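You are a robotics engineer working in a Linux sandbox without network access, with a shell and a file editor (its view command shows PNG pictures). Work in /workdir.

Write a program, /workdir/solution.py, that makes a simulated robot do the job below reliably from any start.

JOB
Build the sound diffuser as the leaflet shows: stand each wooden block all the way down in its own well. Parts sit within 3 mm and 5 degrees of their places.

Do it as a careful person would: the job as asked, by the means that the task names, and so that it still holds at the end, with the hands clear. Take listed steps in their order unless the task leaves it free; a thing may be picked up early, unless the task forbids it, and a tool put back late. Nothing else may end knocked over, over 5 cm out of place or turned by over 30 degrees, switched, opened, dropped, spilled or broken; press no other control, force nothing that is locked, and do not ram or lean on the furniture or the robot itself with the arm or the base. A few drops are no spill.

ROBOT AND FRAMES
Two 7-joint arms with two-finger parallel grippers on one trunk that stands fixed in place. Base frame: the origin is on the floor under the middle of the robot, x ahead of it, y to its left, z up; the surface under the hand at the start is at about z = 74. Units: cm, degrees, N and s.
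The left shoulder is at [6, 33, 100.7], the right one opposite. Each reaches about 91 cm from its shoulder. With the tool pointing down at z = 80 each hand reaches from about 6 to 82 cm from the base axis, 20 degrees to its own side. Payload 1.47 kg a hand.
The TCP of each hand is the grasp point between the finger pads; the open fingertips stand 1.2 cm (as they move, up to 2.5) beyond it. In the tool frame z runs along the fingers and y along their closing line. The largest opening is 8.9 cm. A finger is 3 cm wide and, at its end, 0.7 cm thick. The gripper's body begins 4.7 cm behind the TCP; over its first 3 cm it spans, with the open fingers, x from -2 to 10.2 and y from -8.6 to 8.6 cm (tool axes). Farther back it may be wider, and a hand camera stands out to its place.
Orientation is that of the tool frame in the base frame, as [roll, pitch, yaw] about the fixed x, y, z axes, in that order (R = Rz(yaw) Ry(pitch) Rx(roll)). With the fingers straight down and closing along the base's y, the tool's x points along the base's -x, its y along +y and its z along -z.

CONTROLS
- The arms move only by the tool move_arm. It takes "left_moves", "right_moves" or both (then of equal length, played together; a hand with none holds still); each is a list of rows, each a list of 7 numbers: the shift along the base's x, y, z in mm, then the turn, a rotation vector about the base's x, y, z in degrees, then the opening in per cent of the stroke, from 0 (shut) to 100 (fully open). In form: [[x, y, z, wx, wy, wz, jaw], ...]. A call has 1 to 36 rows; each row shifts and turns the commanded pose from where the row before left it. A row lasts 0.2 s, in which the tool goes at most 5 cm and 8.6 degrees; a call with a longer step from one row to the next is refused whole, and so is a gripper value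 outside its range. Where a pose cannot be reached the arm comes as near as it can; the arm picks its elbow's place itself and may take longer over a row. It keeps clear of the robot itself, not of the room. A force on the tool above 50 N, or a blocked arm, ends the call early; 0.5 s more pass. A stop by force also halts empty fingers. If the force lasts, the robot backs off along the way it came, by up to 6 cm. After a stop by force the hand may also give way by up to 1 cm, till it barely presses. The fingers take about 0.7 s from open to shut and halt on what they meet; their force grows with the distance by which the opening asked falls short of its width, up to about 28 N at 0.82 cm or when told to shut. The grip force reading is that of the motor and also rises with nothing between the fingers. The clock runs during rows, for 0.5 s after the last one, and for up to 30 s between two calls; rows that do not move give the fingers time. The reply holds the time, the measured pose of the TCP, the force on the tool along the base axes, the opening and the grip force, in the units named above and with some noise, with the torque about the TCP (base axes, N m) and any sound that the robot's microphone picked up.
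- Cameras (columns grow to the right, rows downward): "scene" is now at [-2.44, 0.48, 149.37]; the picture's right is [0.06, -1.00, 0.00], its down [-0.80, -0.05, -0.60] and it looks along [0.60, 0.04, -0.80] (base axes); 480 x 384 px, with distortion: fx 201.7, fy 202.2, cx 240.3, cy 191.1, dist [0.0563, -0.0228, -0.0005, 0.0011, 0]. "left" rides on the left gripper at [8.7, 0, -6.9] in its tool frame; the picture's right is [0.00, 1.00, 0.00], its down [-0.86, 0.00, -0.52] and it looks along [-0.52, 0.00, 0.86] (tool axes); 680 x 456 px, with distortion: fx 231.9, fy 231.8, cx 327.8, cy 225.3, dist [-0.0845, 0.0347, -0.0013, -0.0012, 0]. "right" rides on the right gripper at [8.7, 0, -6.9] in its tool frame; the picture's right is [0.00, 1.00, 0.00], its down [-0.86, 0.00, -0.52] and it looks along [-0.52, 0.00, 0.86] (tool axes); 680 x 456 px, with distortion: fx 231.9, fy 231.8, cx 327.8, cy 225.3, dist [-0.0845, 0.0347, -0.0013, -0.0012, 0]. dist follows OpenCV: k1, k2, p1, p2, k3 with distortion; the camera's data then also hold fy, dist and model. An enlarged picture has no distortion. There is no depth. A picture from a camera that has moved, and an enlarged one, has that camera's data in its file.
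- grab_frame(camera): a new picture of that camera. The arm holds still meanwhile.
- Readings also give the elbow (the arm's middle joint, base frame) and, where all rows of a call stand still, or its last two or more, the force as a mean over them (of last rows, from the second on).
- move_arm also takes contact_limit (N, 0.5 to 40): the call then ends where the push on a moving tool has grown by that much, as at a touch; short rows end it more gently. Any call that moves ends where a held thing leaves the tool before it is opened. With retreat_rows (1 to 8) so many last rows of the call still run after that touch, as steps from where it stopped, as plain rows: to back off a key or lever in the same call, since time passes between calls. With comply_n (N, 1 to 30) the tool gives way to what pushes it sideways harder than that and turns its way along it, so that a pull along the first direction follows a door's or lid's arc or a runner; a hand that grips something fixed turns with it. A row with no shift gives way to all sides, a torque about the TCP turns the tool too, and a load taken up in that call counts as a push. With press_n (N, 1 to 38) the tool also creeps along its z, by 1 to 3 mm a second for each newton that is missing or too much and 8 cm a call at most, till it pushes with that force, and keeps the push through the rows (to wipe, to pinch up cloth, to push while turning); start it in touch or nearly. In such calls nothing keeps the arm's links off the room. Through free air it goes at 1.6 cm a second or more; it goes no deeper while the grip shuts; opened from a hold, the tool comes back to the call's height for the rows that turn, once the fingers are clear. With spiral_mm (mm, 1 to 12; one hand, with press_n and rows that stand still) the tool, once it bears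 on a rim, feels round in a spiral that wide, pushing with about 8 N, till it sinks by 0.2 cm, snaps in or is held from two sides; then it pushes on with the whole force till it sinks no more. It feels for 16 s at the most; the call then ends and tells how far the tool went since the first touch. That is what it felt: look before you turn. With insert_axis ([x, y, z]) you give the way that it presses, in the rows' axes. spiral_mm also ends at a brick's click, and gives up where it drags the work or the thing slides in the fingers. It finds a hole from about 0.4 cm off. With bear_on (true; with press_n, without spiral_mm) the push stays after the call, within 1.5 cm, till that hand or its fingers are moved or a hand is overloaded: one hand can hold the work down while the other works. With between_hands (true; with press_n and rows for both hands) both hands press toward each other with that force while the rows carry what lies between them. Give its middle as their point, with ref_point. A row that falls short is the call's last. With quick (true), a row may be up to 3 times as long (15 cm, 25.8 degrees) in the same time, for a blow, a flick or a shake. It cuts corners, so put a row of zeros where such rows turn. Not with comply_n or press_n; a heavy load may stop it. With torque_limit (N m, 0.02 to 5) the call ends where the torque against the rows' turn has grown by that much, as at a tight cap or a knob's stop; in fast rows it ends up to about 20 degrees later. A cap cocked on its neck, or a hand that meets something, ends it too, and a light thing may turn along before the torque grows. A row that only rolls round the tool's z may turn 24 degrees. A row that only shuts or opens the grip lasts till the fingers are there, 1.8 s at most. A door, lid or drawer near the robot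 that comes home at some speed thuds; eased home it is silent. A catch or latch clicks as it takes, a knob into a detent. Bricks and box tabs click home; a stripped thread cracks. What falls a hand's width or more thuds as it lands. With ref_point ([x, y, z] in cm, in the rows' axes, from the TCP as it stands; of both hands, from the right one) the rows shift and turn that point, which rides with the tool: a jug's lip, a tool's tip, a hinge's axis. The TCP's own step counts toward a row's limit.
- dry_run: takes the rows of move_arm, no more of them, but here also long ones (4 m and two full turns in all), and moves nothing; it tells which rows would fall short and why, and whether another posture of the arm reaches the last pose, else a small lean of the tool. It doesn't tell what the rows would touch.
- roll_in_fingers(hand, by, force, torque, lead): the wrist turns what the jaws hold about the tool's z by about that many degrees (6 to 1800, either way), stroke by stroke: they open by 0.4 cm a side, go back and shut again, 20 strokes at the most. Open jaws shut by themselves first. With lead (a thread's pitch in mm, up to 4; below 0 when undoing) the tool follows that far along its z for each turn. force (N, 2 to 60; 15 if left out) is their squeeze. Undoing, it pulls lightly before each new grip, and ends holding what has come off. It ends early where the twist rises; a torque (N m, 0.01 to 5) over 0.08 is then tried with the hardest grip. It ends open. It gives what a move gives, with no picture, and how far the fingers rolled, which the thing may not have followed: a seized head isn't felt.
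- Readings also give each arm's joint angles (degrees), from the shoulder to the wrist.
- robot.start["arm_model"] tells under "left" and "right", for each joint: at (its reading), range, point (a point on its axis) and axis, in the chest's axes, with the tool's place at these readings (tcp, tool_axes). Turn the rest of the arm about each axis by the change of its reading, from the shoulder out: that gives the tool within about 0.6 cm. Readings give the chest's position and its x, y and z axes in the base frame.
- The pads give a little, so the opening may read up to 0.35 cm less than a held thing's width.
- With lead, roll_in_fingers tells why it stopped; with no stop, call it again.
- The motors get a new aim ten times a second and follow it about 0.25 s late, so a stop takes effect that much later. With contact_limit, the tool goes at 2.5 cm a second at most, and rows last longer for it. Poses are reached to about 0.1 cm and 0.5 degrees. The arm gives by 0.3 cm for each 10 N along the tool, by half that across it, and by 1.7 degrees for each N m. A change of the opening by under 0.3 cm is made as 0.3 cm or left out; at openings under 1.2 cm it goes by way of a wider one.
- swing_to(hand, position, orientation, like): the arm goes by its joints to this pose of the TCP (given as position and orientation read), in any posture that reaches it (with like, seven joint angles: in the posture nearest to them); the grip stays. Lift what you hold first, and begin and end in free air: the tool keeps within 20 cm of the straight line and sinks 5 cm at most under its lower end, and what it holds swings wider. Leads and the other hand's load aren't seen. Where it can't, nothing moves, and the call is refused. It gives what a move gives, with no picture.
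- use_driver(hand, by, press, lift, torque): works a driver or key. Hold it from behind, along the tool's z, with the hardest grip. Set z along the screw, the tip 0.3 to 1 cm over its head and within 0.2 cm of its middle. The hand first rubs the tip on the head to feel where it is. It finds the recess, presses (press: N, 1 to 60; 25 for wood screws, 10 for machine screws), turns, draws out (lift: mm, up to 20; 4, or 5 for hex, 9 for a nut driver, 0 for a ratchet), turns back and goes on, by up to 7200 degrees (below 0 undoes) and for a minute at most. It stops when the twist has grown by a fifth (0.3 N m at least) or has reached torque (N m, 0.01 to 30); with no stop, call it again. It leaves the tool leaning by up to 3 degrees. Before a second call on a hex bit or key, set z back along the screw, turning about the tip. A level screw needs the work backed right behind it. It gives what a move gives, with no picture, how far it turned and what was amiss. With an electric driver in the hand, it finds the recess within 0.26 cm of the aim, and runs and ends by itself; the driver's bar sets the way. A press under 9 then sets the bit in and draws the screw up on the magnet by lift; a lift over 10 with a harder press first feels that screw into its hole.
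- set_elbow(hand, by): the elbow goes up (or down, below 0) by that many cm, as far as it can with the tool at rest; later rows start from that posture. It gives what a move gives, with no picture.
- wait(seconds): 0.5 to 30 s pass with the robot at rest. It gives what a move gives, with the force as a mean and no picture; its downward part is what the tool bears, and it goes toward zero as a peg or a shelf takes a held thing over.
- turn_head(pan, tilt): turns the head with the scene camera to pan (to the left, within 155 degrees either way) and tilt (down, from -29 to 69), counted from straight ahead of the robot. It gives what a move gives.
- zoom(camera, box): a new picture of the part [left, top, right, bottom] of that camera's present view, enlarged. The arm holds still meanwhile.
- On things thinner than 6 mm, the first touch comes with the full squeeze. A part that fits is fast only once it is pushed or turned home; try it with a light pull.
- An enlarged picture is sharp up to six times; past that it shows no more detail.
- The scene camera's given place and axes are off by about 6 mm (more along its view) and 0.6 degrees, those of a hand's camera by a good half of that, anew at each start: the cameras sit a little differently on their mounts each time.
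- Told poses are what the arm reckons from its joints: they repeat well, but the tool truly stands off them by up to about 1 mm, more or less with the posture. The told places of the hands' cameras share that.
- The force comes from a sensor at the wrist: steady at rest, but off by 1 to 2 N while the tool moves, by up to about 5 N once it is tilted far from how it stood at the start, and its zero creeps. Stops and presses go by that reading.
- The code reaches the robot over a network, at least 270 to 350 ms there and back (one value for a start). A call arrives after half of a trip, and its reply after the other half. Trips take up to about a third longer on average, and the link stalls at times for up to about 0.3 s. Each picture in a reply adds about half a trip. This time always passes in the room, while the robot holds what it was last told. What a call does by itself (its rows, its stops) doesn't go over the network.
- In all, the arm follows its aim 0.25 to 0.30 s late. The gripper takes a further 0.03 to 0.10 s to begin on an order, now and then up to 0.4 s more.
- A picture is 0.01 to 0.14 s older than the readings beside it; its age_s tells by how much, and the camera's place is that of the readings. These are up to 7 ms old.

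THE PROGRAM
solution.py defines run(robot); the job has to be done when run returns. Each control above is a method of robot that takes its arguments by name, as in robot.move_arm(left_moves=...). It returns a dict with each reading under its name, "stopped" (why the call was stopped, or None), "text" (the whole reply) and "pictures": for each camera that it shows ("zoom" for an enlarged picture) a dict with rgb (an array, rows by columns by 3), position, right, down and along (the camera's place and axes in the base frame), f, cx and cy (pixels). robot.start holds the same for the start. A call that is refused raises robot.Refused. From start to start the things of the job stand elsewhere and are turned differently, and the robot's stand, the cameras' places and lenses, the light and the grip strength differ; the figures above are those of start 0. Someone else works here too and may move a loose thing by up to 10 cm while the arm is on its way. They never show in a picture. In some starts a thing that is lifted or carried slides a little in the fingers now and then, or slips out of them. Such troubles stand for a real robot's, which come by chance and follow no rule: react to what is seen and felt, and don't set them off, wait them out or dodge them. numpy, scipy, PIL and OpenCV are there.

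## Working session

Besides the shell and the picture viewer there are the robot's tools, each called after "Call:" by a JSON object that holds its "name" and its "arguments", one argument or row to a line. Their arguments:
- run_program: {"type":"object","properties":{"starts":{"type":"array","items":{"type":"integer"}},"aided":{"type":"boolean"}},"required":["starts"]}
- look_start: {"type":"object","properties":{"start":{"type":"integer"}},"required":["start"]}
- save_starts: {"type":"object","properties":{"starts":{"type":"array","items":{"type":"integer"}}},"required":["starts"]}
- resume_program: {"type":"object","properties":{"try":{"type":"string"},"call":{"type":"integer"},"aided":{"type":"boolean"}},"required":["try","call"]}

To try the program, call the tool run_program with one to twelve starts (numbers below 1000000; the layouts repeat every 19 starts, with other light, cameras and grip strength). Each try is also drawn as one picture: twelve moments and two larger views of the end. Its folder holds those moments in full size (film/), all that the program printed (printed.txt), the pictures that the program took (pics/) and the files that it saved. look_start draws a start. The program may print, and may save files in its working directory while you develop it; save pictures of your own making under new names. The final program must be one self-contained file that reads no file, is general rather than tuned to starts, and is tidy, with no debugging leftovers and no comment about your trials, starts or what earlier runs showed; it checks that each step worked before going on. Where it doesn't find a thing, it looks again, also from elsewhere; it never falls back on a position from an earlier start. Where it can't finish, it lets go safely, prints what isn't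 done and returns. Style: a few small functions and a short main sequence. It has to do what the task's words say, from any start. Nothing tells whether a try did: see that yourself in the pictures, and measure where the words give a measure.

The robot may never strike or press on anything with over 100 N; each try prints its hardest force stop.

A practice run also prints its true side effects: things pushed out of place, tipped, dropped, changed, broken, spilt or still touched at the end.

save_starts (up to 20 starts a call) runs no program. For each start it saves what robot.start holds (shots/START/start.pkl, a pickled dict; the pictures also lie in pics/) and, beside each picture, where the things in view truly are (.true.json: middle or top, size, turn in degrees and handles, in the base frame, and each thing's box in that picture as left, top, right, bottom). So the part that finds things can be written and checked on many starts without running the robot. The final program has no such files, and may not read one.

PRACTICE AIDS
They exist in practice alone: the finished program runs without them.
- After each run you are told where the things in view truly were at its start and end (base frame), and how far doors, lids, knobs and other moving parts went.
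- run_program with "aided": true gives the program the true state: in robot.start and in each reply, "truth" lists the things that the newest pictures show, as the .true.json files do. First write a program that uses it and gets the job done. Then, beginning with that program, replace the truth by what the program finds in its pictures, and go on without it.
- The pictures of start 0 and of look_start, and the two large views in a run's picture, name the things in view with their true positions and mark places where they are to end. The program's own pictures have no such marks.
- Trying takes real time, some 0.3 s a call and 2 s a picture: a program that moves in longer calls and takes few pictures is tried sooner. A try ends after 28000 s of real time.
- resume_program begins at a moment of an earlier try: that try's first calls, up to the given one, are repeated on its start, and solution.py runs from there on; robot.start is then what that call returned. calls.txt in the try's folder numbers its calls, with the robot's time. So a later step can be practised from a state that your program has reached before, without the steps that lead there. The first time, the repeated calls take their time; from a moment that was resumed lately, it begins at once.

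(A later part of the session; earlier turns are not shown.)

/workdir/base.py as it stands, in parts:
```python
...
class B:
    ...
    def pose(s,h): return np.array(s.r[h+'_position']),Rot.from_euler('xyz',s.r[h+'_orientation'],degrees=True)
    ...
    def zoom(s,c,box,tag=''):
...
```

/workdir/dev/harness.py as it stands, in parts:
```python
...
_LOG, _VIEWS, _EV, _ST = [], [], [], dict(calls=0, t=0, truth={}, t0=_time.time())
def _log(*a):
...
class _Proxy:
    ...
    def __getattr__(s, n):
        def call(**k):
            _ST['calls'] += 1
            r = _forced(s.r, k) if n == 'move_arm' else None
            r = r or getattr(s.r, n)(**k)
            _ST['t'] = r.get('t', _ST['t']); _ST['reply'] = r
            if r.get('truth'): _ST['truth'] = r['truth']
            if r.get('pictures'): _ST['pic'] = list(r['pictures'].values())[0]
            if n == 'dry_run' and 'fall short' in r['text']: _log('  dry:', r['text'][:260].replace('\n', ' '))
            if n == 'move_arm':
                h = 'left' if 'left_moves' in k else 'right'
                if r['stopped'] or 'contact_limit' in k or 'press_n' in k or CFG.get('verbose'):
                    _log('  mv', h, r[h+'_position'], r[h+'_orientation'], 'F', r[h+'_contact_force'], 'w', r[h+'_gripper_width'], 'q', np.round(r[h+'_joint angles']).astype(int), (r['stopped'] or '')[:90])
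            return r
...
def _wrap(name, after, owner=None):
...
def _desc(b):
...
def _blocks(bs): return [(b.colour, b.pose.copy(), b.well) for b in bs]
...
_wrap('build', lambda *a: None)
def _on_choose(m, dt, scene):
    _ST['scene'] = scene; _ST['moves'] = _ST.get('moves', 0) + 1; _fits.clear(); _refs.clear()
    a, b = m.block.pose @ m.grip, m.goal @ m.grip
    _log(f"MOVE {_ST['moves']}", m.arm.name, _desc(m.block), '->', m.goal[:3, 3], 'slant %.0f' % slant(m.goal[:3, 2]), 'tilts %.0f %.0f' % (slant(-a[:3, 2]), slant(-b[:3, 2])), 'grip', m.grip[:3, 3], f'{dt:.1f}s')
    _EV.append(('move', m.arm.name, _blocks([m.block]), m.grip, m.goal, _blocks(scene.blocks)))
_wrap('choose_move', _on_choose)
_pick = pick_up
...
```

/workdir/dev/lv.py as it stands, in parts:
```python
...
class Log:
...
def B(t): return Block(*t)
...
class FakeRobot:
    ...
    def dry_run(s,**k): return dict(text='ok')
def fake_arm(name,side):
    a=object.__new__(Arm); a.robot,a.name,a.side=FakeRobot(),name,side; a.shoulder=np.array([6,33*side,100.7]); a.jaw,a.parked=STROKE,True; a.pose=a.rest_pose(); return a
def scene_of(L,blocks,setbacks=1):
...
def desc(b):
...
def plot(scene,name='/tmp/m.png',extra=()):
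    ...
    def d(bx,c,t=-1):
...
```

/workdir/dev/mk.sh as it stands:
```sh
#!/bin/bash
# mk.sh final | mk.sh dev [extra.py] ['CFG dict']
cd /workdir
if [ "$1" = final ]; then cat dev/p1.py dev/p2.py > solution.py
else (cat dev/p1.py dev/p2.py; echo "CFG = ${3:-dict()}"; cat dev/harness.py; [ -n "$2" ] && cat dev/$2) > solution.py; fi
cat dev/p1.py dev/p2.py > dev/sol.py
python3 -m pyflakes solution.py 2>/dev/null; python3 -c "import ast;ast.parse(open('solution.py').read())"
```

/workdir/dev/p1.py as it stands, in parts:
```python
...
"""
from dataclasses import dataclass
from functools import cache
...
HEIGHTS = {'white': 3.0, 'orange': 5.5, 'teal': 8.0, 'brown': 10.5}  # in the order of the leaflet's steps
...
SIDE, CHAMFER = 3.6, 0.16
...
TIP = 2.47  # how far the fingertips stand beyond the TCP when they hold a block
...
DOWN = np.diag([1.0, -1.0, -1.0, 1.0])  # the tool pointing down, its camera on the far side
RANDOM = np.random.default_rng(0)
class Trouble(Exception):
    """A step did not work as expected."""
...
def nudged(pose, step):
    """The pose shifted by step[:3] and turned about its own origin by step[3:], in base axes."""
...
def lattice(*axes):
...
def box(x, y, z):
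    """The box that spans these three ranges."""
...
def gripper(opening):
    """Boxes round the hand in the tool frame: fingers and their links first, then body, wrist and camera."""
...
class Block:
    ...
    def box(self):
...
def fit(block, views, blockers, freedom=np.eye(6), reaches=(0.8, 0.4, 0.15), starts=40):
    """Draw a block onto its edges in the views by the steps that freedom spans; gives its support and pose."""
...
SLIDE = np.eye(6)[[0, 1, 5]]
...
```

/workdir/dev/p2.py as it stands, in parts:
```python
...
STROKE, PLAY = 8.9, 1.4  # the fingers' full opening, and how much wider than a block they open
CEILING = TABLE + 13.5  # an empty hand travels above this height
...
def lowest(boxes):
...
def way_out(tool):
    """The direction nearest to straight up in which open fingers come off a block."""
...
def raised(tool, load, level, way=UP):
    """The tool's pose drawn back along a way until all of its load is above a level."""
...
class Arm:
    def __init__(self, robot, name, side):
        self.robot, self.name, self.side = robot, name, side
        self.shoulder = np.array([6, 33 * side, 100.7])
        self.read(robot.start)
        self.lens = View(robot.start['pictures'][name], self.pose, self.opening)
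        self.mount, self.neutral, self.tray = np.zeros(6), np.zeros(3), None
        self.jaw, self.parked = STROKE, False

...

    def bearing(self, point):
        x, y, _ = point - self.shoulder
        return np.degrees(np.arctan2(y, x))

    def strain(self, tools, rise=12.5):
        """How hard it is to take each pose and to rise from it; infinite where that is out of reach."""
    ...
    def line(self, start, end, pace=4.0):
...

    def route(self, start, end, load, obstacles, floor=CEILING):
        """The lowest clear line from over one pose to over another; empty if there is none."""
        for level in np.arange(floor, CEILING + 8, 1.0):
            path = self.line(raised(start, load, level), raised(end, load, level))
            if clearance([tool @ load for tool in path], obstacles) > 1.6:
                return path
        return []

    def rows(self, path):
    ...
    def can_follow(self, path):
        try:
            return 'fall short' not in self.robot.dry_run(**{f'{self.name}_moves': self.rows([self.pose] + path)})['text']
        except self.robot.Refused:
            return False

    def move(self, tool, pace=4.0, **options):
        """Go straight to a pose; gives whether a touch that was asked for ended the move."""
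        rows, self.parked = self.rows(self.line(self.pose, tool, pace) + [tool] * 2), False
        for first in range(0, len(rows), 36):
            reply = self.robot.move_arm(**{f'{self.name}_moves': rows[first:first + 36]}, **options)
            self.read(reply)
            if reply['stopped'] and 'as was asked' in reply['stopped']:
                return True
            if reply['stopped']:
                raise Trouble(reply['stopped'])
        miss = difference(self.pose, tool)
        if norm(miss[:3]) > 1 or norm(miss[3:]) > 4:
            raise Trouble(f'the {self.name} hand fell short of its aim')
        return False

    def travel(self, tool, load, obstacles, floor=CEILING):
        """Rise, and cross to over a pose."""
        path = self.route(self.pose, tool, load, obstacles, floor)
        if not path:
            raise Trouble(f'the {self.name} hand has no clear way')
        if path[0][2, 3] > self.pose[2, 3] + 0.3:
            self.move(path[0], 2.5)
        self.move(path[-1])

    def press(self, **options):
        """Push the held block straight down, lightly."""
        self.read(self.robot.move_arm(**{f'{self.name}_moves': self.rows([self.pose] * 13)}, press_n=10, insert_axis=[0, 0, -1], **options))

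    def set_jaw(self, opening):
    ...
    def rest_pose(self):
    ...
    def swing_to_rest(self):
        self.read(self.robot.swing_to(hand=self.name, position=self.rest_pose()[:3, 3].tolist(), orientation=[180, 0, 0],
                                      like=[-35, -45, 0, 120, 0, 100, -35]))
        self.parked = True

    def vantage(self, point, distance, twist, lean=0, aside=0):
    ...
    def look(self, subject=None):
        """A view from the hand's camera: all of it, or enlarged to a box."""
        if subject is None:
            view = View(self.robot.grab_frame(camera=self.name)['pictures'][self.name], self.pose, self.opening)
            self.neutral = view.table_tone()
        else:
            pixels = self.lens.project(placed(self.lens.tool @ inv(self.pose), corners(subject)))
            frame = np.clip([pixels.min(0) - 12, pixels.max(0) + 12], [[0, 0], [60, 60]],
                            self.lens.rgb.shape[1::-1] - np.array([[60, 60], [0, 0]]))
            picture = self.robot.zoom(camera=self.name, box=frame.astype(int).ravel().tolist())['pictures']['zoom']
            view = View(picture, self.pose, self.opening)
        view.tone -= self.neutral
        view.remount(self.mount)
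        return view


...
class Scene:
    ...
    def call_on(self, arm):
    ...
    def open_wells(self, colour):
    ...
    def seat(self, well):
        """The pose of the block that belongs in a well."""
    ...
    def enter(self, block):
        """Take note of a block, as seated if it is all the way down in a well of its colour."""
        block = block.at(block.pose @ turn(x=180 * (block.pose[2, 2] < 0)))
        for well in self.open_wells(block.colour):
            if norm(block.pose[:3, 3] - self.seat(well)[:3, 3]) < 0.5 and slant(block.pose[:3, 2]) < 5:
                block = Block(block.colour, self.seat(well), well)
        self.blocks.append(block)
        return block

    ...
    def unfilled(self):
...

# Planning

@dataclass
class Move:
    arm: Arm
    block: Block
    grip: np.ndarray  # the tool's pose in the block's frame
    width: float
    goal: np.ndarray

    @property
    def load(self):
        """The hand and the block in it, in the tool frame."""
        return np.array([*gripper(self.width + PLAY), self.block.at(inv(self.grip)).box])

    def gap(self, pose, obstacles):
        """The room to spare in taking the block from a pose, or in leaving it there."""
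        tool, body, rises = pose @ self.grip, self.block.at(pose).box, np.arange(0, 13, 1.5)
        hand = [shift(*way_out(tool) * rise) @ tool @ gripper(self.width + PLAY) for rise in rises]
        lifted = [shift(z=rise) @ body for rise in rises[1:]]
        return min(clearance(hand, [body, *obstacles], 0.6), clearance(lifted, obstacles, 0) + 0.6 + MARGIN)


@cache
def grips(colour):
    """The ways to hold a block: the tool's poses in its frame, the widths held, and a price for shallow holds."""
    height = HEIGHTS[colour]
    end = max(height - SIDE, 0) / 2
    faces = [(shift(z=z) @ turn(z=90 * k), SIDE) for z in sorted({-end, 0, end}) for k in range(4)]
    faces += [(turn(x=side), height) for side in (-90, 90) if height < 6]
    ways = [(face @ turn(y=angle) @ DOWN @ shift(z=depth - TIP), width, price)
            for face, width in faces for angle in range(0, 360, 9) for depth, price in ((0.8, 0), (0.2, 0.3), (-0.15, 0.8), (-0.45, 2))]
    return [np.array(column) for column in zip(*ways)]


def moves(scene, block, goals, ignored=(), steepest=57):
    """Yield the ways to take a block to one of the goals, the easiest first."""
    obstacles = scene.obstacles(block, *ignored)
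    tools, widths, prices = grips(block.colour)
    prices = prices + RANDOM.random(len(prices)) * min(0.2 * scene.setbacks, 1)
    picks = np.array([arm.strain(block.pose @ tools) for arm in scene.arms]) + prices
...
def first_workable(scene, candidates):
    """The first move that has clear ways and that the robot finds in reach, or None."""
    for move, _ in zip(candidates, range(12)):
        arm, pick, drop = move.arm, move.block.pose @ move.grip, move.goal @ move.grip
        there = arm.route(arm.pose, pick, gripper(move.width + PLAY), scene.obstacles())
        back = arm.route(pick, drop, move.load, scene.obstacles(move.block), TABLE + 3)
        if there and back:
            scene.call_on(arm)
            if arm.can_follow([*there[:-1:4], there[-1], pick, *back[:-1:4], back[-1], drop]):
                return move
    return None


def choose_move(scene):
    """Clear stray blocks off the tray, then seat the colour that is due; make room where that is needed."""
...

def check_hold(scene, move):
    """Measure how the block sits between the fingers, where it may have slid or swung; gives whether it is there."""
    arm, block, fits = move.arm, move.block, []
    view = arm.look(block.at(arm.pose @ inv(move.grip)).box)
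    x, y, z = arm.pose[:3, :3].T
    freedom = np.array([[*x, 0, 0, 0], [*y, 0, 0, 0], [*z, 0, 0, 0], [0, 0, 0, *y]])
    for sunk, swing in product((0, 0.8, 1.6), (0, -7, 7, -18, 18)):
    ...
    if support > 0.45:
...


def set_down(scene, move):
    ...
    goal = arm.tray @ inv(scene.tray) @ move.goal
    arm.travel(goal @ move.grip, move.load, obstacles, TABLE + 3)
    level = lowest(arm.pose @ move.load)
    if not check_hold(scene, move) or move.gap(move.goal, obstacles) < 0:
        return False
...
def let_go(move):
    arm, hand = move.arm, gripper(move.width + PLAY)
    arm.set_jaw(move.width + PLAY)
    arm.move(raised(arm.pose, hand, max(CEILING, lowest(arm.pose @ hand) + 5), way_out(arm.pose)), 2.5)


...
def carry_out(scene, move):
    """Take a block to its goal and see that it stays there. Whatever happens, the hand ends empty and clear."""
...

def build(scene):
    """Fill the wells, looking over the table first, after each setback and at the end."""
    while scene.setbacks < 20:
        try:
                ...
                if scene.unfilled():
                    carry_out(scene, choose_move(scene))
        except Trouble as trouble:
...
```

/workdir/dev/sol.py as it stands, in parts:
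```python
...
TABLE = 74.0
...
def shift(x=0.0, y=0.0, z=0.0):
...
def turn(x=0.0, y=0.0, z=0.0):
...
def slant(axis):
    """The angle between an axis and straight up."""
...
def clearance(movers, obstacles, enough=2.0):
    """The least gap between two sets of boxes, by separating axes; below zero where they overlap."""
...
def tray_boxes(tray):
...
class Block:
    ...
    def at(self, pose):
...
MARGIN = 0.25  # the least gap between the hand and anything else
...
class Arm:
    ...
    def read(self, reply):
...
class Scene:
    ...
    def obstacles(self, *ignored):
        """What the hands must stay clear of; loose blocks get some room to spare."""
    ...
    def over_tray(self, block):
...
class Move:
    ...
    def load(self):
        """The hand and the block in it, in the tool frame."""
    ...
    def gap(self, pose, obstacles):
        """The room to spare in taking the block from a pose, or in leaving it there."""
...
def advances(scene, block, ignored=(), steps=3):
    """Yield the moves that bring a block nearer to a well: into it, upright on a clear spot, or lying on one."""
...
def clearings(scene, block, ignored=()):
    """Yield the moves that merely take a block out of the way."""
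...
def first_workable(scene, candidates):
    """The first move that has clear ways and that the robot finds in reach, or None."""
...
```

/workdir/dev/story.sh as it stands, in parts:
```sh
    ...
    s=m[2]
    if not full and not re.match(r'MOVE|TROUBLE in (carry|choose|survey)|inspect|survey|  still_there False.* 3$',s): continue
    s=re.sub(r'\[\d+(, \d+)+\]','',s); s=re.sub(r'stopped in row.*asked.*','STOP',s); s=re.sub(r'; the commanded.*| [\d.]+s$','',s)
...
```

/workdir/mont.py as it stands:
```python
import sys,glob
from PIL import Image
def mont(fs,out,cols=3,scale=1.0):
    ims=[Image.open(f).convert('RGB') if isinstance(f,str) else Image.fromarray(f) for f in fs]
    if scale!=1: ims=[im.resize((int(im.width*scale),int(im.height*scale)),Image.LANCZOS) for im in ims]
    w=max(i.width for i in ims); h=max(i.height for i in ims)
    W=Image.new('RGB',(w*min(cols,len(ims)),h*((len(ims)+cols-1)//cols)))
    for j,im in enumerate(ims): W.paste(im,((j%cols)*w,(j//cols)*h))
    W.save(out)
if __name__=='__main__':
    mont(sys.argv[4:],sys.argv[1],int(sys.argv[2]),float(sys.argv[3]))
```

View /tmp/m.png

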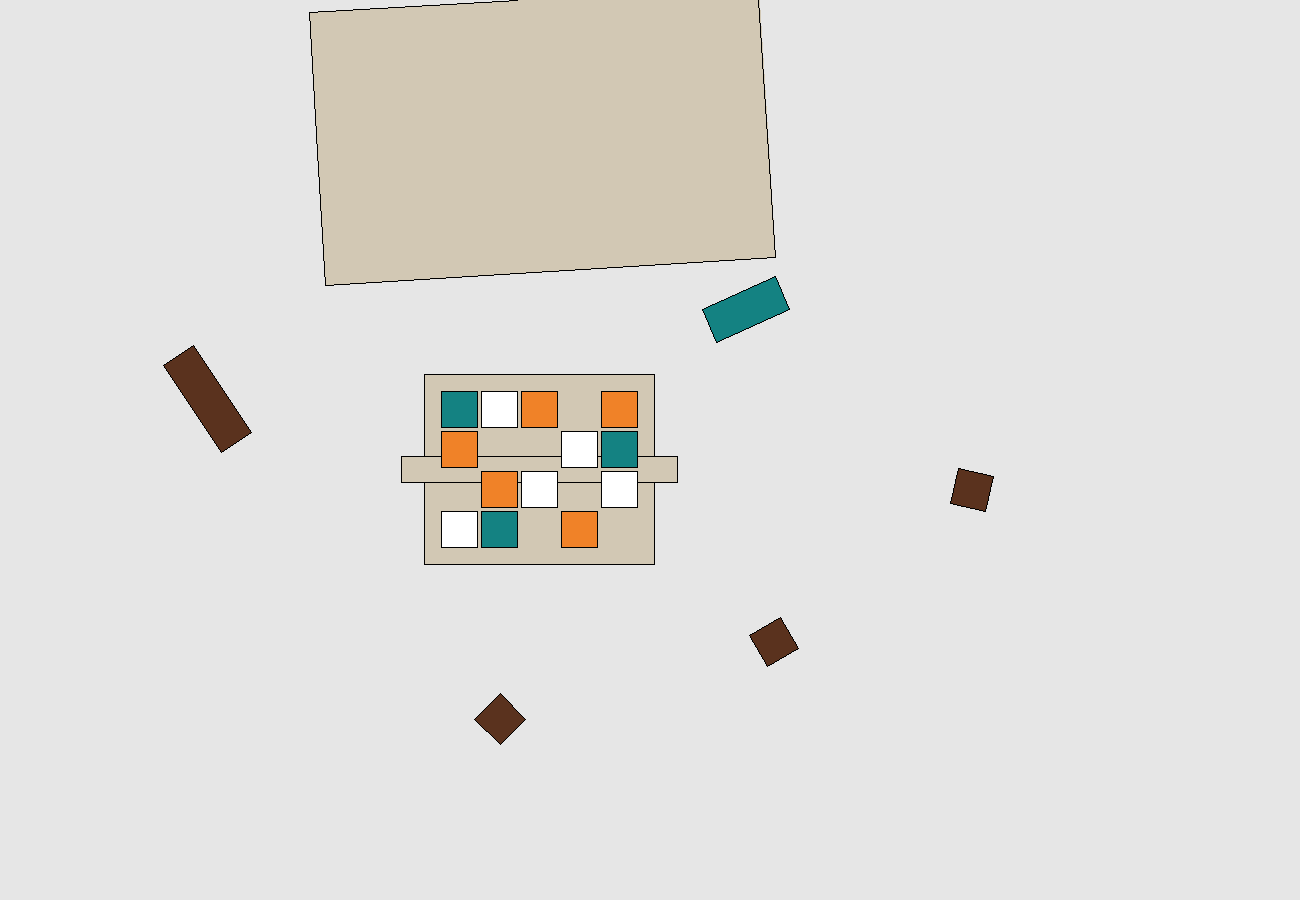

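```bash
cd /workdir; cat > /tmp/a.py <<'E'
from lv import *
import time
L=Log('014_start51')
ev=[e for e in L.events if e[0]=='move']
e=ev[34]; s=scene_of(L,e[5])
for b in s.blocks:
    if not b.well: print(desc(b))
plot(s)
for b in [b for b in s.blocks if not b.well and s.over_tray(b)]:
  print(desc(b))
  for ign in ((),s.blocks):
    t=time.time(); m=list(islice(clearings(s,b,ign),400)); print(len(m),round(time.time()-t,1))
    seen=set()
    for x in m:
        k=x.grip.tobytes()
        if k in seen: continue
        seen.add(k)
        if len(seen)<8: print('   ',x.arm.name,round(slant(-(b.pose@x.grip)[:3,2])),[(o.colour,o.well,round(g,2)) for o in s.blocks if o is not b and (g:=x.gap(b.pose,s.obstacles(*[q for q in s.blocks if q is not o])))<=MARGIN])
    print(len(seen))
E
dev/py /tmp/a.py; python3 -c "
import cv2;im=cv2.imread('/tmp/m.png');cv2.imwrite('/tmp/m.png',im[350:700,450:950])"
```

```text
brown [38.1  0.  75.8] slant 90 az 90
teal [59.7 -1.4 79.6] slant 52 az 93
orange [64.1 -3.3 78. ] slant 66 az -90
brown [ 48.1 -20.   79.2] slant 0 az 0
teal [59.7 -1.4 79.6] slant 52 az 93
0 0.3
0
400 0.2
    left 35 [('white', (2, 4), np.float64(-0.67)), ('teal', (2, 3), np.float64(-2.87)), ('teal', (3, 1), np.float64(-0.38)), ('brown', (1, 2), np.float64(-1.55)), ('brown', (3, 4), np.float64(-0.13)), ('orange', None, np.float64(-0.56))]
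    right 26 [('white', (2, 4), np.float64(-0.49)), ('teal', (2, 3), np.float64(-2.3)), ('brown', (1, 2), np.float64(-1.62)), ('brown', (3, 4), np.float64(-0.45)), ('orange', None, np.float64(-0.34))]
    left 52 [('orange', (1, 0), np.float64(-2.99)), ('teal', (2, 3), np.float64(-2.74)), ('teal', (3, 1), np.float64(-0.99)), ('teal', (0, 0), np.float64(-0.79)), ('brown', (1, 2), np.float64(-2.61))]
    left 43 [('orange', (1, 0), np.float64(-1.28)), ('teal', (2, 3), np.float64(-2.81)), ('teal', (3, 1), np.float64(0.1)), ('teal', (0, 0), np.float64(-0.44)), ('brown', (1, 2), np.float64(-2.16))]
    left 26 [('white', (2, 4), np.float64(-0.49)), ('teal', (2, 3), np.float64(-2.3)), ('brown', (1, 2), np.float64(-0.26)), ('brown', (3, 4), np.float64(-0.45)), ('orange', None, np.float64(-0.34))]
    left 43 [('white', (2, 4), np.float64(-0.84)), ('orange', (1, 0), np.float64(-1.53)), ('orange', (3, 3), np.float64(-0.25)), ('teal', (2, 3), np.float64(-2.97)), ('teal', (3, 1), np.float64(-1.19)), ('teal', (0, 0), np.float64(-0.45)), ('brown', (1, 2), np.float64(-2.87)), ('brown', (3, 4), np.float64(0.06)), ('orange', None, np.float64(-0.75))]
    left 19 [('white', (2, 4), np.float64(-0.31)), ('teal', (2, 3), np.float64(-1.57)), ('brown', (3, 4), np.float64(-0.92)), ('orange', None, np.float64(-0.53))]
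39
orange [64.1 -3.3 78. ] slant 66 az -90
0 0.3
0
400 0.2
    right 21 [('teal', None, np.float64(-1.74))]
    right 30 [('teal', None, np.float64(-1.74))]
    right 48 [('teal', None, np.float64(-1.81))]
    right 30 [('teal', None, np.float64(-1.9))]
    right 21 [('teal', None, np.float64(-1.89))]
    right 39 [('teal', None, np.float64(-1.7))]
    right 48 [('teal', None, np.float64(-1.81))]
29
```

View /tmp/m.png

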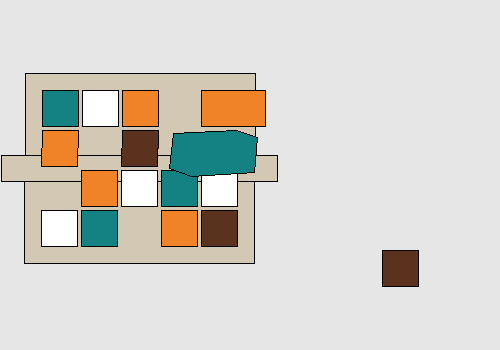

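```bash
cd /workdir; tail -32 runs/014_start48/out.txt | cut -c1-190 | grep -v "^    \|\^\^" | tail -22; tail -8 runs/014_start48/calls.txt; for s in 45 46 47 51; do grep -B3 -A6 -m1 "fingers missed" runs/014_start$s/out.txt | grep "MOVE\|pre\|inspect\|mv\|still" | cut -c1-170; done
```

```text
  File "solution.py", line 1095, in g
  File "solution.py", line 793, in survey
  File "solution.py", line 700, in look_from
  File "solution.py", line 697, in call_on
  File "solution.py", line 694, in park
  File "solution.py", line 639, in swing_to_rest
  File "solution.py", line 1080, in call
Refused: it found no way there; nothing moved

[141 t351 r341] END 17 unfilled; setbacks 2 moves 3 cpu 41
133 333.2 s move_arm
134 334.9 s move_arm
135 337.8 s move_arm
136 339.0 s move_arm
137 341.3 s move_arm
138 343.2 s move_arm
139 346.8 s move_arm
140 351.0 s move_arm
[191 t468 r388] MOVE 5 left white [60.74 18.35 75.5 ] slant 0 yaw -102 -> [63.87 -0.16 76.7 ] slant 0 tilts 0 0 grip [0.   0.   2.27] 0.0s
[195 t482 r395]   mv left [60.68, 18.4, 77.79] [179.6, -0.1, -11.2] F [0.1, 0.4, 0.4] w 5.0 q [ 15  32   0 105   0  42   4] 
[196 t483 r396]   pre 0.74 [-0.    0.02  0.31] v 63 err [-8.66 -2.23  0.  ]
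[228 t558 r446] inspect white [69.35 20.47 75.5 ] slant 0 yaw -101 => 0.65 white [69.34 20.46 75.5 ] slant 0 yaw -101 err [-0.06 -0.14  0.  ] [0.65 0.38 0.44] [74, 75, 76
[229 t558 r447] MOVE 6 left white [69.34 20.46 75.5 ] slant 0 yaw -101 -> [63.87 -0.16 76.7 ] slant 0 tilts 0 0 grip [0.   0.   2.62] 0.0s
[233 t574 r454]   mv left [69.33, 20.59, 78.07] [179.9, -0.1, -101.3] F [0.0, 0.5, 0.2] w 5.0 q [  2  47  12  80 -11  54 -84] 
[234 t576 r456]   pre 0.81 [-0.02  0.1   0.23] v 77 err [ 0.02 -0.03  0.  ]
[201 t488 r400] MOVE 6 left white [38.49 13.5  75.5 ] slant 0 yaw 33 -> [63.95 15.1  76.7 ] slant 0 tilts 0 0 grip [0.   0.   2.27] 0.0s
[206 t500 r406]   mv left [38.43, 13.61, 77.79] [180.0, 0.1, -56.3] F [-0.1, 0.3, -0.3] w 5.0 q [-23   8  52 148 -14  28 -15] 
[207 t502 r407]   pre 0.71 [0.01 0.07 0.58] v 64 err [6.3  4.97 0.  ]
[239 t580 r462] inspect white [32.16  8.58 75.5 ] slant 0 yaw -56 => 0.48 white [32.15  8.65 75.5 ] slant 0 yaw -55 err [-0.05  0.05  0.  ] [0.48 0.35 0.34] [75, 76, 77]
[240 t580 r463] MOVE 7 left white [32.15  8.65 75.5 ] slant 0 yaw -55 -> [63.95 15.1  76.7 ] slant 0 tilts 0 0 grip [0.   0.   2.27] 0.0s
[244 t594 r470]   mv left [32.08, 8.7, 77.75] [-179.8, 0.0, -55.6] F [-0.3, 0.5, 0.0] w 5.0 q [ 12   2  31 152  -3  26 -10] 
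[245 t595 r471]   pre 0.68 [0.03 0.03 0.03] v 78 err [-0.02  0.08  0.  ]
[111 t274 r254] MOVE 2 right white [ 57.17 -28.21  75.5 ] slant 0 yaw 46 -> [55.89 -7.11 76.7 ] slant 0 tilts 0 0 grip [0.   0.   2.27] 0.0s
[115 t289 r261]   mv right [57.17, -28.21, 77.7] [-180.0, -0.1, 45.9] F [0.5, -0.2, 0.3] w 4.96 q [-32  31  39 117 -29  41 -20] 
[116 t290 r262]   pre 0.78 [ 0.01 -0.05  0.09] v 43 err [3.58 5.44 0.  ]
[148 t361 r310] inspect white [ 53.45 -33.72  75.5 ] slant 0 yaw -136 => 0.74 white [ 53.45 -33.74  75.5 ] slant 0 yaw -136 err [-0.15 -0.04  0.  ] [0.74 0.36 0.37] [54, 
[149 t361 r310] MOVE 3 right white [ 53.45 -33.74  75.5 ] slant 0 yaw -136 -> [55.89 -7.11 76.7 ] slant 0 tilts 0 0 grip [0.   0.   2.27] 0.0s
[153 t374 r316]   mv right [53.36, -33.73, 77.78] [-179.9, 0.0, -45.6] F [0.7, -0.1, 0.4] w 5.0 q [-29  21  28 127 -17  35  57] 
[154 t375 r318]   pre 0.82 [-0.05  0.01  0.04] v 57 err [-0.    0.07  0.  ]
[71 t183 r160] MOVE 1 left white [53.   28.59 75.5 ] slant 0 yaw -123 -> [64.15 10.   76.7 ] slant 0 tilts 0 0 grip [0.   0.   2.27] 0.0s
[75 t195 r168]   mv left [52.95, 28.53, 77.71] [-179.9, 0.0, 56.6] F [0.4, -0.3, 0.5] w 4.99 q [-22  21  27 128 -16  35  74] 
[76 t197 r169]   pre 0.76 [-0.03 -0.07 -0.3 ] v 29 err [-7.12 -3.68  0.  ]
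[108 t272 r231] inspect white [60.24 32.29 75.5 ] slant 0 yaw -127 => 0.75 white [60.19 32.24 75.5 ] slant 0 yaw -128 err [0.09 0.04 0.  ] [0.75 0.4  0.39] [40, 41, 42]
[109 t272 r231] MOVE 2 left white [60.19 32.24 75.5 ] slant 0 yaw -128 -> [64.15 10.   76.7 ] slant 0 tilts 0 0 grip [0.   0.   2.27] 0.0s
[113 t289 r240]   mv left [60.22, 32.24, 77.74] [179.9, -0.1, -128.2] F [0.5, -0.1, 0.3] w 4.99 q [  -8   29    9  111   -7   40 -123] 
[114 t291 r241]   pre 0.74 [ 0.02  0.02 -0.06] v 43 err [0.1  0.06 0.  ]
```

```bash
cd /workdir; dev/story.sh 014_start48 105 141 all | cut -c1-200 | head -20; cat > /tmp/a.py <<'E'
from lv import *
import re,collections
L=Log('014_start48')
for v in L.views[-8:]: print(v['call'],v['arm'],v['tool'][:3,3],round(slant(-v['tool'][:3,2])))
import glob
for f in sorted(glob.glob('/workdir/runs/01[24]_*/out.txt')):
    q=np.array([np.array(m.split(),int) for m in re.findall(r' q \[(.*?)\]',open(f).read())])
    if len(q): print(f.split('/')[-2][4:],len(q),'flipped',(q[:,1]<0).sum(),(abs(q[:,0])>90).sum(),end='; ')
E
dev/py /tmp/a.py; python3 - <<'E'
import pickle
s=pickle.load(open('/workdir/shots/0/start.pkl','rb'))
print()
for j in s['arm_model']['right']['joints'] if isinstance(s['arm_model']['right'],dict) and 'joints' in s['arm_model']['right'] else [s['arm_model']['right']]: print(j)
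E
```

```text
105 search white v 31 0.33 white [60.27 -2.31 76.45] slant 103 yaw -141 err [0.07 0.79 -0.75]
111 inspect white [60.27 -2.31 76.45] slant 103 yaw -141 => 0.58 white [60.14 -2.98 77.2] slant 19 yaw -0 err [-0.06 0.12 0.] [0.31 0.29 0.58 0.58 0.23 0.36] 
111 survey done 0.48 18 seated 0
112 MOVE 2 right white [60.1 -2.9 77.2] slant 19 yaw -0 -> [59.9 -2.9 76.7] slant 0 tilts 19 0 grip [0. 0. 2.2]
116  mv right [59.39, -2.95, 79.33] [-179.8, -19.1, -0.2] F [-0.4, -0.3, 0.1] w 5.04 q [18 33 14 108 -38 27 60] 
117  pre 0.72 [0. 0.01 0.09] v 44 err [-0.06 0.03 0.]
120  hold True 0.71 15 [0. -0.02 0.14] v 45 togo [-0.05 -0.05 -2.87 -0.1 0.44 0.32] err [0.05 0. 0.07]
122  mv right [59.94, -2.89, 80.7] [-179.9, 0.2, 0.0] F [-0.5, -0.4, 0.0] w 3.6 q [11 41 23 89 -19 54 40] 
123  mv right [59.97, -2.93, 79.06] [179.6, 0.2, 0.0] F [-0.4, -0.7, 0.6] w 3.6 q [12 43 22 89 -19 53 41] STOP
124  mv right [59.97, -2.94, 79.04] [179.9, 0.0, -0.1] F [-2.9, -2.6, 10.4] w 3.6 q [12 43 22 89 -19 52 40] 
127  still_there True white [59.94 -2.99 76.7] slant 0 yaw -0 well (1, 3) 0.74 0.62 [-0.04 0.07 0.03] err [-0.06 0.01 0.] v 46 1
128 MOVE 3 right white [74.8 -35.3 75.5] slant 0 yaw 24 -> [55.9 1.0 76.7] slant 0 tilts 0 0 grip [0. 0. 2.2]
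133  mv right [74.73, -35.34, 77.73] [179.9, 0.3, 23.3] F [-0.5, -0.4, 0.2] w 5.0 q [-13 59 20 61 -19 63 -17] 
134  pre 0.72 [-0.13 0.07 -1.1] v 47 err [-0.08 0.02 0.]
137  mv right [74.72, -35.34, 93.75] [179.8, 0.2, 23.3] F [-0.5, -0.4, -0.1] w 0.0 q [-10 53 20 44 -16 84 -20] FORCED drop in row 6 of 7
137 TROUBLE in set_down FORCED drop in row 6 of 7
139 TROUBLE in carry_out FORCED drop in row 6 of 7
141 Traceback (most recent call last):
141 END 17 unfilled; setbacks 2 moves 3 cpu 41
105 right [ 42.81 -20.75 109.93] 0
107 right [60.3  -2.26 93.39] 0
109 right [60.3  -2.31 93.46] 0
111 right [60.24 -2.29 93.52] 0
114 right [59.44 -2.94 90.33] 19
120 right [60.03 -2.88 81.82] 0
127 right [59.74 -3.06 89.22] 0
131 right [ 74.81 -35.4   90.03] 0
start18 62 flipped 5 4; start30 87 flipped 4 2; start31 128 flipped 18 6; start32 55 flipped 0 0; start33 63 flipped 2 0; start35 54 flipped 0 0; start36 60 flipped 3 3; start38 60 flipped 1 0; start39 66 flipped 4 0; start40 62 flipped 9 8; start41 167 flipped 2 0; start42 89 flipped 3 0; start43 87 flipped 3 0; start44 215 flipped 23 9; start45 88 flipped 4 3; start46 97 flipped 6 3; start47 82 flipped 4 2; start48 8 flipped 2 2; start49 114 flipped 10 0; start50 91 flipped 12 6; start51 480 flipped 144 57; start52 89 flipped 9 4; start53 103 flipped 9 2; 
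{'at': [81.24, -30.3, -46.89, 118.19, -21.91, 84.02, -138.99], 'range': [[-175.0, 175.0], [-116.0, 118.0], [-175.0, 175.0], [-3.0, 181.0], [-175.0, 175.0], [-95.0, 178.0], [-175.0, 175.0]], 'point': [[6.0, -33.0, 0.0], [6.0, -33.0, 0.0], [3.75, -47.61, 25.3], [8.01, -45.13, 27.11], [36.19, -24.5, 30.71], [36.19, -24.5, 30.71], [41.95, -19.54, 21.01]], 'axis': [[0.0, 0.0, 1.0], [-0.9883, 0.1522, 0.0], [-0.0768, -0.4987, 0.8634], [-0.5794, 0.727, 0.3684], [0.7514, 0.6516, -0.104], [-0.6554, 0.7553, -0.0029], [0.0021, -0.002, -1.0]], 'slides': [False, False, False, False, False, False, False], 'tcp': [41.98, -19.57, 6.03], 'tool_axes': [[-1.0, 0.0012, -0.0021], [0.0012, 1.0, -0.002], [0.0021, -0.002, -1.0]]}
```

```bash
cd /workdir; cat > dev/t_lying.py <<'E'
from lv import *
import time,os
from multiprocessing import Pool
def one(d):
    rng=np.random.default_rng(1); L=Log(d+'/log.pkl'); ev=[e for e in L.events if e[0]=='move']; out=[]; seen=[]
    for e in ev:
        b0=B(e[2][0])
        if abs(b0.pose[2,2])<.99 or not any(norm(t[1][:3,3]-b0.pose[:3,3])<1 for t in ev[0][5]): continue
        for rep in range(3):
            s=scene_of(L,[t for t in e[5] if norm(t[1][:3,3]-b0.pose[:3,3])>.5])
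            for _ in range(50):
                p=shift(*b0.pose[:2,3]+rng.normal(0,5,2),TABLE+1.8)@turn(z=rng.uniform(0,360))@turn(x=90); b=b0.at(p)
                if clearance(b.box,s.obstacles()[1:])>-.25 and abs(p[1,3]-L.tray[1,3])<62: break
            s.blocks.append(b); t=time.time()
            r='direct' if first_workable(s,advances(s,b)) else 'blocked' if any(advances(s,b,s.blocks)) else 'none'
            if r=='none' and hasattr(sol,'swivels'): r='swivel' if any(swivels(s,b)) else 'swivelblocked' if any(swivels(s,b,s.blocks)) else 'none'
            out.append((r,b.colour,*p[:2,3].round(),round(np.degrees(np.arctan2(p[1,2],p[0,2]))%180),round(clearance(b.box,L.leaflet,20),1),round(clearance(b.box,tray_boxes(L.tray),20),1),round(time.time()-t,1)))
    return out
ds=[d for d in sorted(glob.glob('/workdir/runs/01[24]_*')) if os.path.exists(d+'/log.pkl') and not d.endswith(('34','48'))][:int(os.environ.get('N',14))]
with Pool(2) as p: R=sum(p.map(one,ds),[])
import collections
print(collections.Counter(r[0] for r in R),'tmax',max(r[-1] for r in R))
for r in R:
    if r[0] in ('none',): print(*r[1:],end=' | ')
E
time dev/py dev/t_lying.py
```

```text
Counter({'direct': 755, 'blocked': 15, 'none': 13}) tmax 1.7
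teal 78.0 29.0 82 10.5 17.6 0.1 | brown 79.0 -39.0 75 3.3 18.3 0.1 | brown 76.0 -1.0 98 0.6 6.3 0.1 | teal 81.0 -40.0 80 9.1 20 0.1 | teal 84.0 38.0 86 10.2 17.2 0.1 | brown 80.0 47.0 82 18.4 20 0.1 | brown 83.0 42.0 96 5.2 15.4 0.1 | brown 79.0 41.0 86 5.7 13.8 0.1 | teal 81.0 -32.0 74 10.9 17.0 0.1 | white 84.0 27.0 75 1.9 14.0 0.1 | brown 77.0 22.0 82 0.8 7.4 0.1 | brown 83.0 -45.0 82 13.1 19.2 0.1 | teal 79.0 10.0 86 1.2 4.8 0.1 | 
real	1m6.320s
user	1m57.873s
sys	0m1.239s
```

```bash
cd /workdir; cp dev/p2.py dev/p2_014.py; python3 - <<'E'
p=open('dev/p2.py').read()
def rep(a,b,n=1):
    global p
    assert p.count(a)==n,(a,p.count(a)); p=p.replace(a,b)

rep('''    def bearing(self, point):''','''    def call(self, control, **arguments):
        try:
            return getattr(self.robot, control)(**arguments)
        except self.robot.Refused as refusal:
            raise Trouble(f'{control} was refused: {refusal}') from refusal

    def bearing(self, point):''')
rep('''        for level in np.arange(floor, CEILING + 8, 1.0):
            path = self.line(raised(start, load, level), raised(end, load, level))
            if clearance([tool @ load for tool in path], obstacles) > 1.6:
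''','''        for level in np.arange(floor, CEILING + 8, 0.5):
            path = self.line(raised(start, load, level), raised(end, load, level))
            if clearance([tool @ load for tool in path], obstacles, room) >= room:
''')
rep('''    def route(self, start, end, load, obstacles, floor=CEILING):
        """The lowest clear line from over one pose to over another; empty if there is none."""
''','''    def route(self, start, end, load, obstacles, laden=False):
        """The lowest clear line from over one pose to over another, if any. A held block gets room to slide."""
        floor, room = (TABLE + 3, 2.4) if laden else (CEILING, 1.4)
''')
rep('''        try:
            return 'fall short' not in self.robot.dry_run(**{f'{self.name}_moves': self.rows([self.pose] + path)})['text']
        except self.robot.Refused:
            return False
''','''        with suppress(Trouble):
            return 'fall short' not in self.call('dry_run', **{self.moves: self.rows([self.pose] + path)})['text']
        return False
''')
rep("self.robot, self.name, self.side = robot, name, side","self.robot, self.name, self.side, self.moves = robot, name, side, f'{name}_moves'")
rep("self.robot.move_arm(**{f'{self.name}_moves': rows[first:first + 36]}, **options)","self.call('move_arm', **{self.moves: rows[first:first + 36]}, **options)")
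rep("self.read(self.robot.move_arm(**{f'{self.name}_moves': self.rows([self.pose] * 13)}, press_n=10,","self.read(self.call('move_arm', **{self.moves: self.rows([self.pose] * 13)}, press_n=10,")
rep('''    def travel(self, tool, load, obstacles, floor=CEILING):''','''    def travel(self, tool, load, obstacles, laden=False):''')
rep("self.route(self.pose, tool, load, obstacles, floor)","self.route(self.pose, tool, load, obstacles, laden)")
rep('''        self.read(self.robot.swing_to(hand=self.name, position=self.rest_pose()[:3, 3].tolist(), orientation=[180, 0, 0],
                                      like=[-35, -45, 0, 120, 0, 100, -35]))
        self.parked = True
''','''        """Take the posture from which the work begins, if the arm finds a way to it."""
        with suppress(Trouble):
            self.read(self.call('swing_to', hand=self.name, position=self.rest_pose()[:3, 3].tolist(),
                                orientation=[180, 0, 0], like=[-35, -45, 0, 120, 0, 100, -35]))
        self.parked = norm(self.pose[:3, 3] - self.rest_pose()[:3, 3]) < 3
''')
rep("self.robot.grab_frame(camera=self.name)","self.call('grab_frame', camera=self.name)")
rep("self.robot.zoom(camera=self.name,","self.call('zoom', camera=self.name,")
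rep("< 0.5 and slant(block.pose[:3, 2]) < 5","< 0.4 and slant(block.pose[:3, 2]) < 5")

a=p.index('# Planning'); b=p.index('def check_hold')
p=p[:a]+'''# Planning

@dataclass
class Move:
    arm: Arm
    block: Block
    grip: np.ndarray  # the tool's pose in the block's frame
    width: float
    goal: np.ndarray
    askew: float  # how far the shutting fingers are to turn the block on the table

    @property
    def opening(self):
        return STROKE if self.askew else self.width + PLAY

    @property
    def pick(self):
        return swivelled(self.block.pose, self.askew) @ self.grip

    @property
    def load(self):
        """The hand and the block in it, in the tool frame."""
        return np.array([*gripper(self.opening), self.block.at(inv(self.grip)).box])

    def gap(self, tool, pose, obstacles):
        """The room to spare in taking the block from a pose, or in leaving it there."""
        rises = np.arange(0, 13, 1.5)
        hand = [shift(*way_out(tool) * rise) @ tool @ gripper(self.opening) for rise in rises]
        lifted = [shift(z=rise) @ tool @ self.load[-1] for rise in rises[1:]]
        return min(clearance(hand, [self.block.at(pose).box, *obstacles], 0.6), clearance(lifted, obstacles, 0) + 0.6 + MARGIN)


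def swivelled(pose, angle):
    return nudged(pose, np.r_[0, 0, 0, 0, 0, angle])


@cache
def grips(colour):
    """The ways to hold a block: the tool's poses in its frame, the widths held, and a price for shallow or deep holds."""
    half = Block(colour, None).half
    end = max(half[2] - half[0], 0)
    faces = [(shift(z=z) @ turn(z=90 * k), SIDE) for z in sorted({-end, 0, end}) for k in range(4)]
    faces += [(turn(x=side), HEIGHTS[colour]) for side in (-90, 90) if HEIGHTS[colour] < 6]
    ways = [(face @ turn(y=angle) @ DOWN @ shift(z=depth), width, price)
            for face, width in faces for angle in range(0, 360, 9) for depth, price in ((0.8, 0), (0.2, 0.3), (-0.15, 0.8), (-0.45, 2))]
    tips, widths, prices = (np.array(column) for column in zip(*ways))
    along = tips[:, :3, 2] + 1e-9
    covered = ((half + tips[:, :3, 3] * np.sign(along)) / np.abs(along)).min(1)
    return tips @ shift(z=-TIP), widths, prices + np.maximum(covered - 3.4, 0)


def moves(scene, block, goals, ignored, askew=0, steepest=57):
    """Yield the ways to take a block to one of the goals, the easiest first. After setbacks, chance has a say."""
    obstacles, taken = scene.obstacles(block, *ignored), swivelled(block.pose, askew)
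    tools, widths, prices = grips(block.colour)
    prices = prices + RANDOM.random(len(prices)) * min(0.2 * scene.setbacks, 1)
    picks = np.array([arm.strain(taken @ tools) for arm in scene.arms]) + prices
    usable = np.flatnonzero(np.isfinite(picks).any(0) & (np.abs((taken @ tools)[:, 2, 1]) < 0.72))
    drops = np.array(goals)[:, None] @ tools[usable]
    totals = np.array([arm.strain(drops) for arm in scene.arms]) + picks[:, None, usable]
    totals[:, -drops[..., 2, 2] < np.cos(np.radians(steepest))] = np.inf
    totals += 0.02 * norm(drops[..., :3, 3] - block.pose[:3, 3], axis=-1)
    free = {}
    for a, g, k in zip(*np.unravel_index(np.argsort(totals, axis=None)[:np.isfinite(totals).sum()], totals.shape)):
        move = Move(scene.arms[a], block, tools[usable[k]], widths[usable[k]], goals[g], askew)
        if k not in free:
            free[k] = move.gap(move.pick, block.pose, obstacles) > MARGIN
        if free[k] and move.gap(drops[g, k], move.goal, obstacles) > MARGIN:
            yield move


def to_wells(scene, block, ignored):
    goals = [scene.seat(well) @ turn(z=90 * k) for well in scene.open_wells(block.colour) for k in range(4)]
    return moves(scene, block, goals, ignored, steepest=30)


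def to_spots(scene, block, ignored, standing, askew):
    """Yield the ways to stand or lay a block on a clear spot, preferably one between the arms."""
    spots = lattice(scene.tray[0, 3] + np.arange(-30, 12, 5), np.arange(-45, 46, 5), [TABLE]).reshape(-1, 3)
    others = scene.obstacles()[1:]
    room = np.array([clearance(shift(*spot) @ box((-0.1, 0.1), (-0.1, 0.1), (0, 10)), others, 12) for spot in spots])
    worth = np.where(room > (4 if standing else 7.5), room - 0.15 * np.abs(spots[:, 1]) - 0.1 * np.abs(spots[:, 0] - 38), -np.inf)
    rests = [shift(z=block.half[2])] if standing else [shift(z=SIDE / 2) @ turn(x=90) @ turn(z=90 * k) for k in range(4)]
    goals = [shift(*spot) @ turn(z=yaw) @ rest for spot in spots[np.argsort(-worth)[:8]] for yaw in range(0, 360, 45) for rest in rests]
    return moves(scene, block, goals, ignored, askew)


DETOURS = [(True, 0), (False, 0), (False, 25), (False, -25)]  # whether the block ends standing, and how askew it is taken


def advances(scene, block, ignored=(), detours=len(DETOURS)):
    """Yield the moves that bring a block nearer to a well: into it, upright on a clear spot, or lying on one."""
    yield from to_wells(scene, block, ignored)
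    for standing, askew in DETOURS[:detours]:
        verdicts = {}
        for move in to_spots(scene, block, ignored, standing, askew):
            if id(move.goal) not in verdicts:
                verdicts[id(move.goal)] = any(advances(scene, block.at(move.goal), (block, *ignored), 0 if standing else 1))
            if verdicts[id(move.goal)]:
                yield move


def clearings(scene, block, ignored=()):
    """Yield the moves that merely take a block out of the way."""
    for standing, askew in DETOURS:
        yield from to_spots(scene, block, ignored, standing, askew)


def in_the_way(scene, block, kind, kept):
    """As few blocks as need to go, none of the kept, before this block can make a move of this kind."""
    blockers = [other for other in scene.blocks if other not in (block, *kept)]
    if len(kept) > 2 or not any(kind(scene, block, blockers)):
        return []
    for spared in sorted(blockers, key=lambda other: (not other.well, other.half[2])):
        rest = [other for other in blockers if other is not spared]
        if any(kind(scene, block, rest)):
            blockers = rest
    return blockers


def first_workable(scene, candidates):
    """The first move that has clear ways and that the robot finds in reach, or None."""
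    for move in islice(candidates, 40):
        arm, drop = move.arm, move.goal @ move.grip
        there = arm.route(arm.pose, move.pick, gripper(move.opening), scene.obstacles())
        back = arm.route(move.pick, drop, move.load, scene.obstacles(move.block), laden=True)
        if there and back:
            scene.call_on(arm)
            if arm.can_follow([*there[:-1:4], there[-1], move.pick, *back[:-1:4], back[-1], drop]):
                return move
    return None


# Handling

def pick_up(scene, move):
    """Look whether the block is still there, and grip it."""
    arm, block, hand = move.arm, move.block, gripper(move.opening)
    arm.jaw = move.opening
    arm.travel(raised(move.pick, hand, CEILING, way_out(move.pick)), hand, scene.obstacles())
    support, pose = fit(block, [arm.look(block.box)], scene.blockers(block), SLIDE)
    if support < 0.45 or norm(pose[:3, 3] - block.pose[:3, 3]) > 1:
        raise Trouble(f'the {block.colour} block is not where it was')
    block.pose = pose
    arm.move(raised(move.pick, hand, CEILING, way_out(move.pick)))
    if arm.move(move.pick, 1.0, contact_limit=4):
        raise Trouble('the hand met something on its way down')
    arm.set_jaw(0)
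    if abs(arm.opening - move.width) > 0.3:
        raise Trouble(f'the fingers missed the {block.colour} block')


'''+p[b:]
rep("arm.travel(goal @ move.grip, move.load, obstacles, TABLE + 3)","arm.travel(goal @ move.grip, move.load, obstacles, laden=True)")
rep("move.gap(move.goal, obstacles) < 0","move.gap(move.goal @ move.grip, move.goal, obstacles) < 0")
rep("scene.obstacles(move.block), TABLE + 3)","scene.obstacles(move.block), laden=True)")
rep('''    arm, hand = move.arm, gripper(move.width + PLAY)
    arm.set_jaw(move.width + PLAY)
    arm.move(raised(arm.pose, hand, max(CEILING, lowest(arm.pose @ hand) + 5), way_out(arm.pose)), 2.5)
''','''    """Open the fingers and draw them off the block, as far up as the arm gets."""
    arm, hand = move.arm, gripper(move.opening)
    arm.set_jaw(move.opening)
    level = np.clip(lowest(arm.pose @ hand) + 5, CEILING, CEILING + 4)
    with suppress(Trouble):
        arm.move(raised(arm.pose, hand, level, way_out(arm.pose)), 2.5)
''')
rep('''def build(scene):''','''def deal_with(scene, block, kind, kept=()):
    """Make a move of a kind with a block, first taking away what is in its way; gives whether a way was found."""
    for _ in range(6):
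        if move := first_workable(scene, kind(scene, block)):
            carry_out(scene, move)
            return True
        if not any(deal_with(scene, other, clearings, (*kept, block)) for other in in_the_way(scene, block, kind, kept)):
            break
    return False


def take_step(scene):
    """Get a stray block off the tray, or else get on with a block of the colour that is due."""
    colour = scene.unfilled()[0][0]
    loose = [block for block in scene.blocks if not block.well]
    strays = [block for block in loose if scene.over_tray(block)]
    wants = [(block, advances) for block in strays or loose if block.colour == colour] + [(block, clearings) for block in strays]
    wants.sort(key=lambda want: (not any(want[1](scene, want[0])), want[1] is clearings, -abs(want[0].pose[1, 3] - scene.tray[1, 3])))
    if not any(deal_with(scene, block, kind) for block, kind in wants):
        raise Trouble(f'no way was found to go on with the {colour} blocks')


def build(scene):''')
rep("carry_out(scene, choose_move(scene))","take_step(scene)")
rep("scene.setbacks < 20","scene.setbacks < 30")
open('dev/p2.py','w').write(p)
q=open('dev/p1.py').read()
q=q.replace("from dataclasses import dataclass","from contextlib import suppress\nfrom dataclasses import dataclass")
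open('dev/p1.py','w').write(q)
h=open('dev/harness.py').read()
h=h.replace("def _on_choose(m, dt, scene):","def _on_choose(m, dt, scene, candidates):\n    if not m: return _log('no workable move', f'{dt:.1f}s')")
h=h.replace("a, b = m.block.pose @ m.grip, m.goal @ m.grip","a, b = m.pick, m.goal @ m.grip").replace("m.grip[:3, 3], f'{dt:.1f}s')","m.grip[:3, 3], m.askew or '', f'{dt:.1f}s')")
h=h.replace("_wrap('choose_move', _on_choose)","_wrap('first_workable', _on_choose)\n_wrap('take_step', lambda *a: None)\n_wrap('in_the_way', lambda r, dt, scene, block, kind, kept: (_log('WAY', _desc(block), kind.__name__, len(kept), [(b.colour, b.well) for b in r], f'{dt:.1f}s'), _EV.append(('way', _blocks(scene.blocks)))))")
h=h.replace("            r = r or getattr(s.r, n)(**k)\n","            try: r = r or getattr(s.r, n)(**k)\n            except s.Refused as e: _log('REFUSED', n, e); raise\n")
open('dev/harness.py','w').write(h)
s=open('dev/story.sh').read().replace("MOVE|TROUBLE in (carry|choose|survey)","MOVE|WAY|REFUSED|TROUBLE in (carry|take|survey)"); open('dev/story.sh','w').write(s)
l=open('dev/lv.py').read().replace("a.jaw,a.parked=STROKE,True;","a.jaw,a.parked,a.moves=STROKE,True,name+'_moves';"); open('dev/lv.py','w').write(l)
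E
dev/mk.sh dev; sed -i "/hasattr(sol,'swivels')/d" dev/t_lying.py; time dev/py dev/t_lying.py
```

```text
Counter({'direct': 772, 'blocked': 9, 'none': 2}) tmax 1.4
teal 84.0 38.0 86 10.2 17.2 0.2 | brown 83.0 -45.0 82 13.1 19.2 0.1 | 
real	1m14.032s
user	2m11.804s
sys	0m1.219s
```

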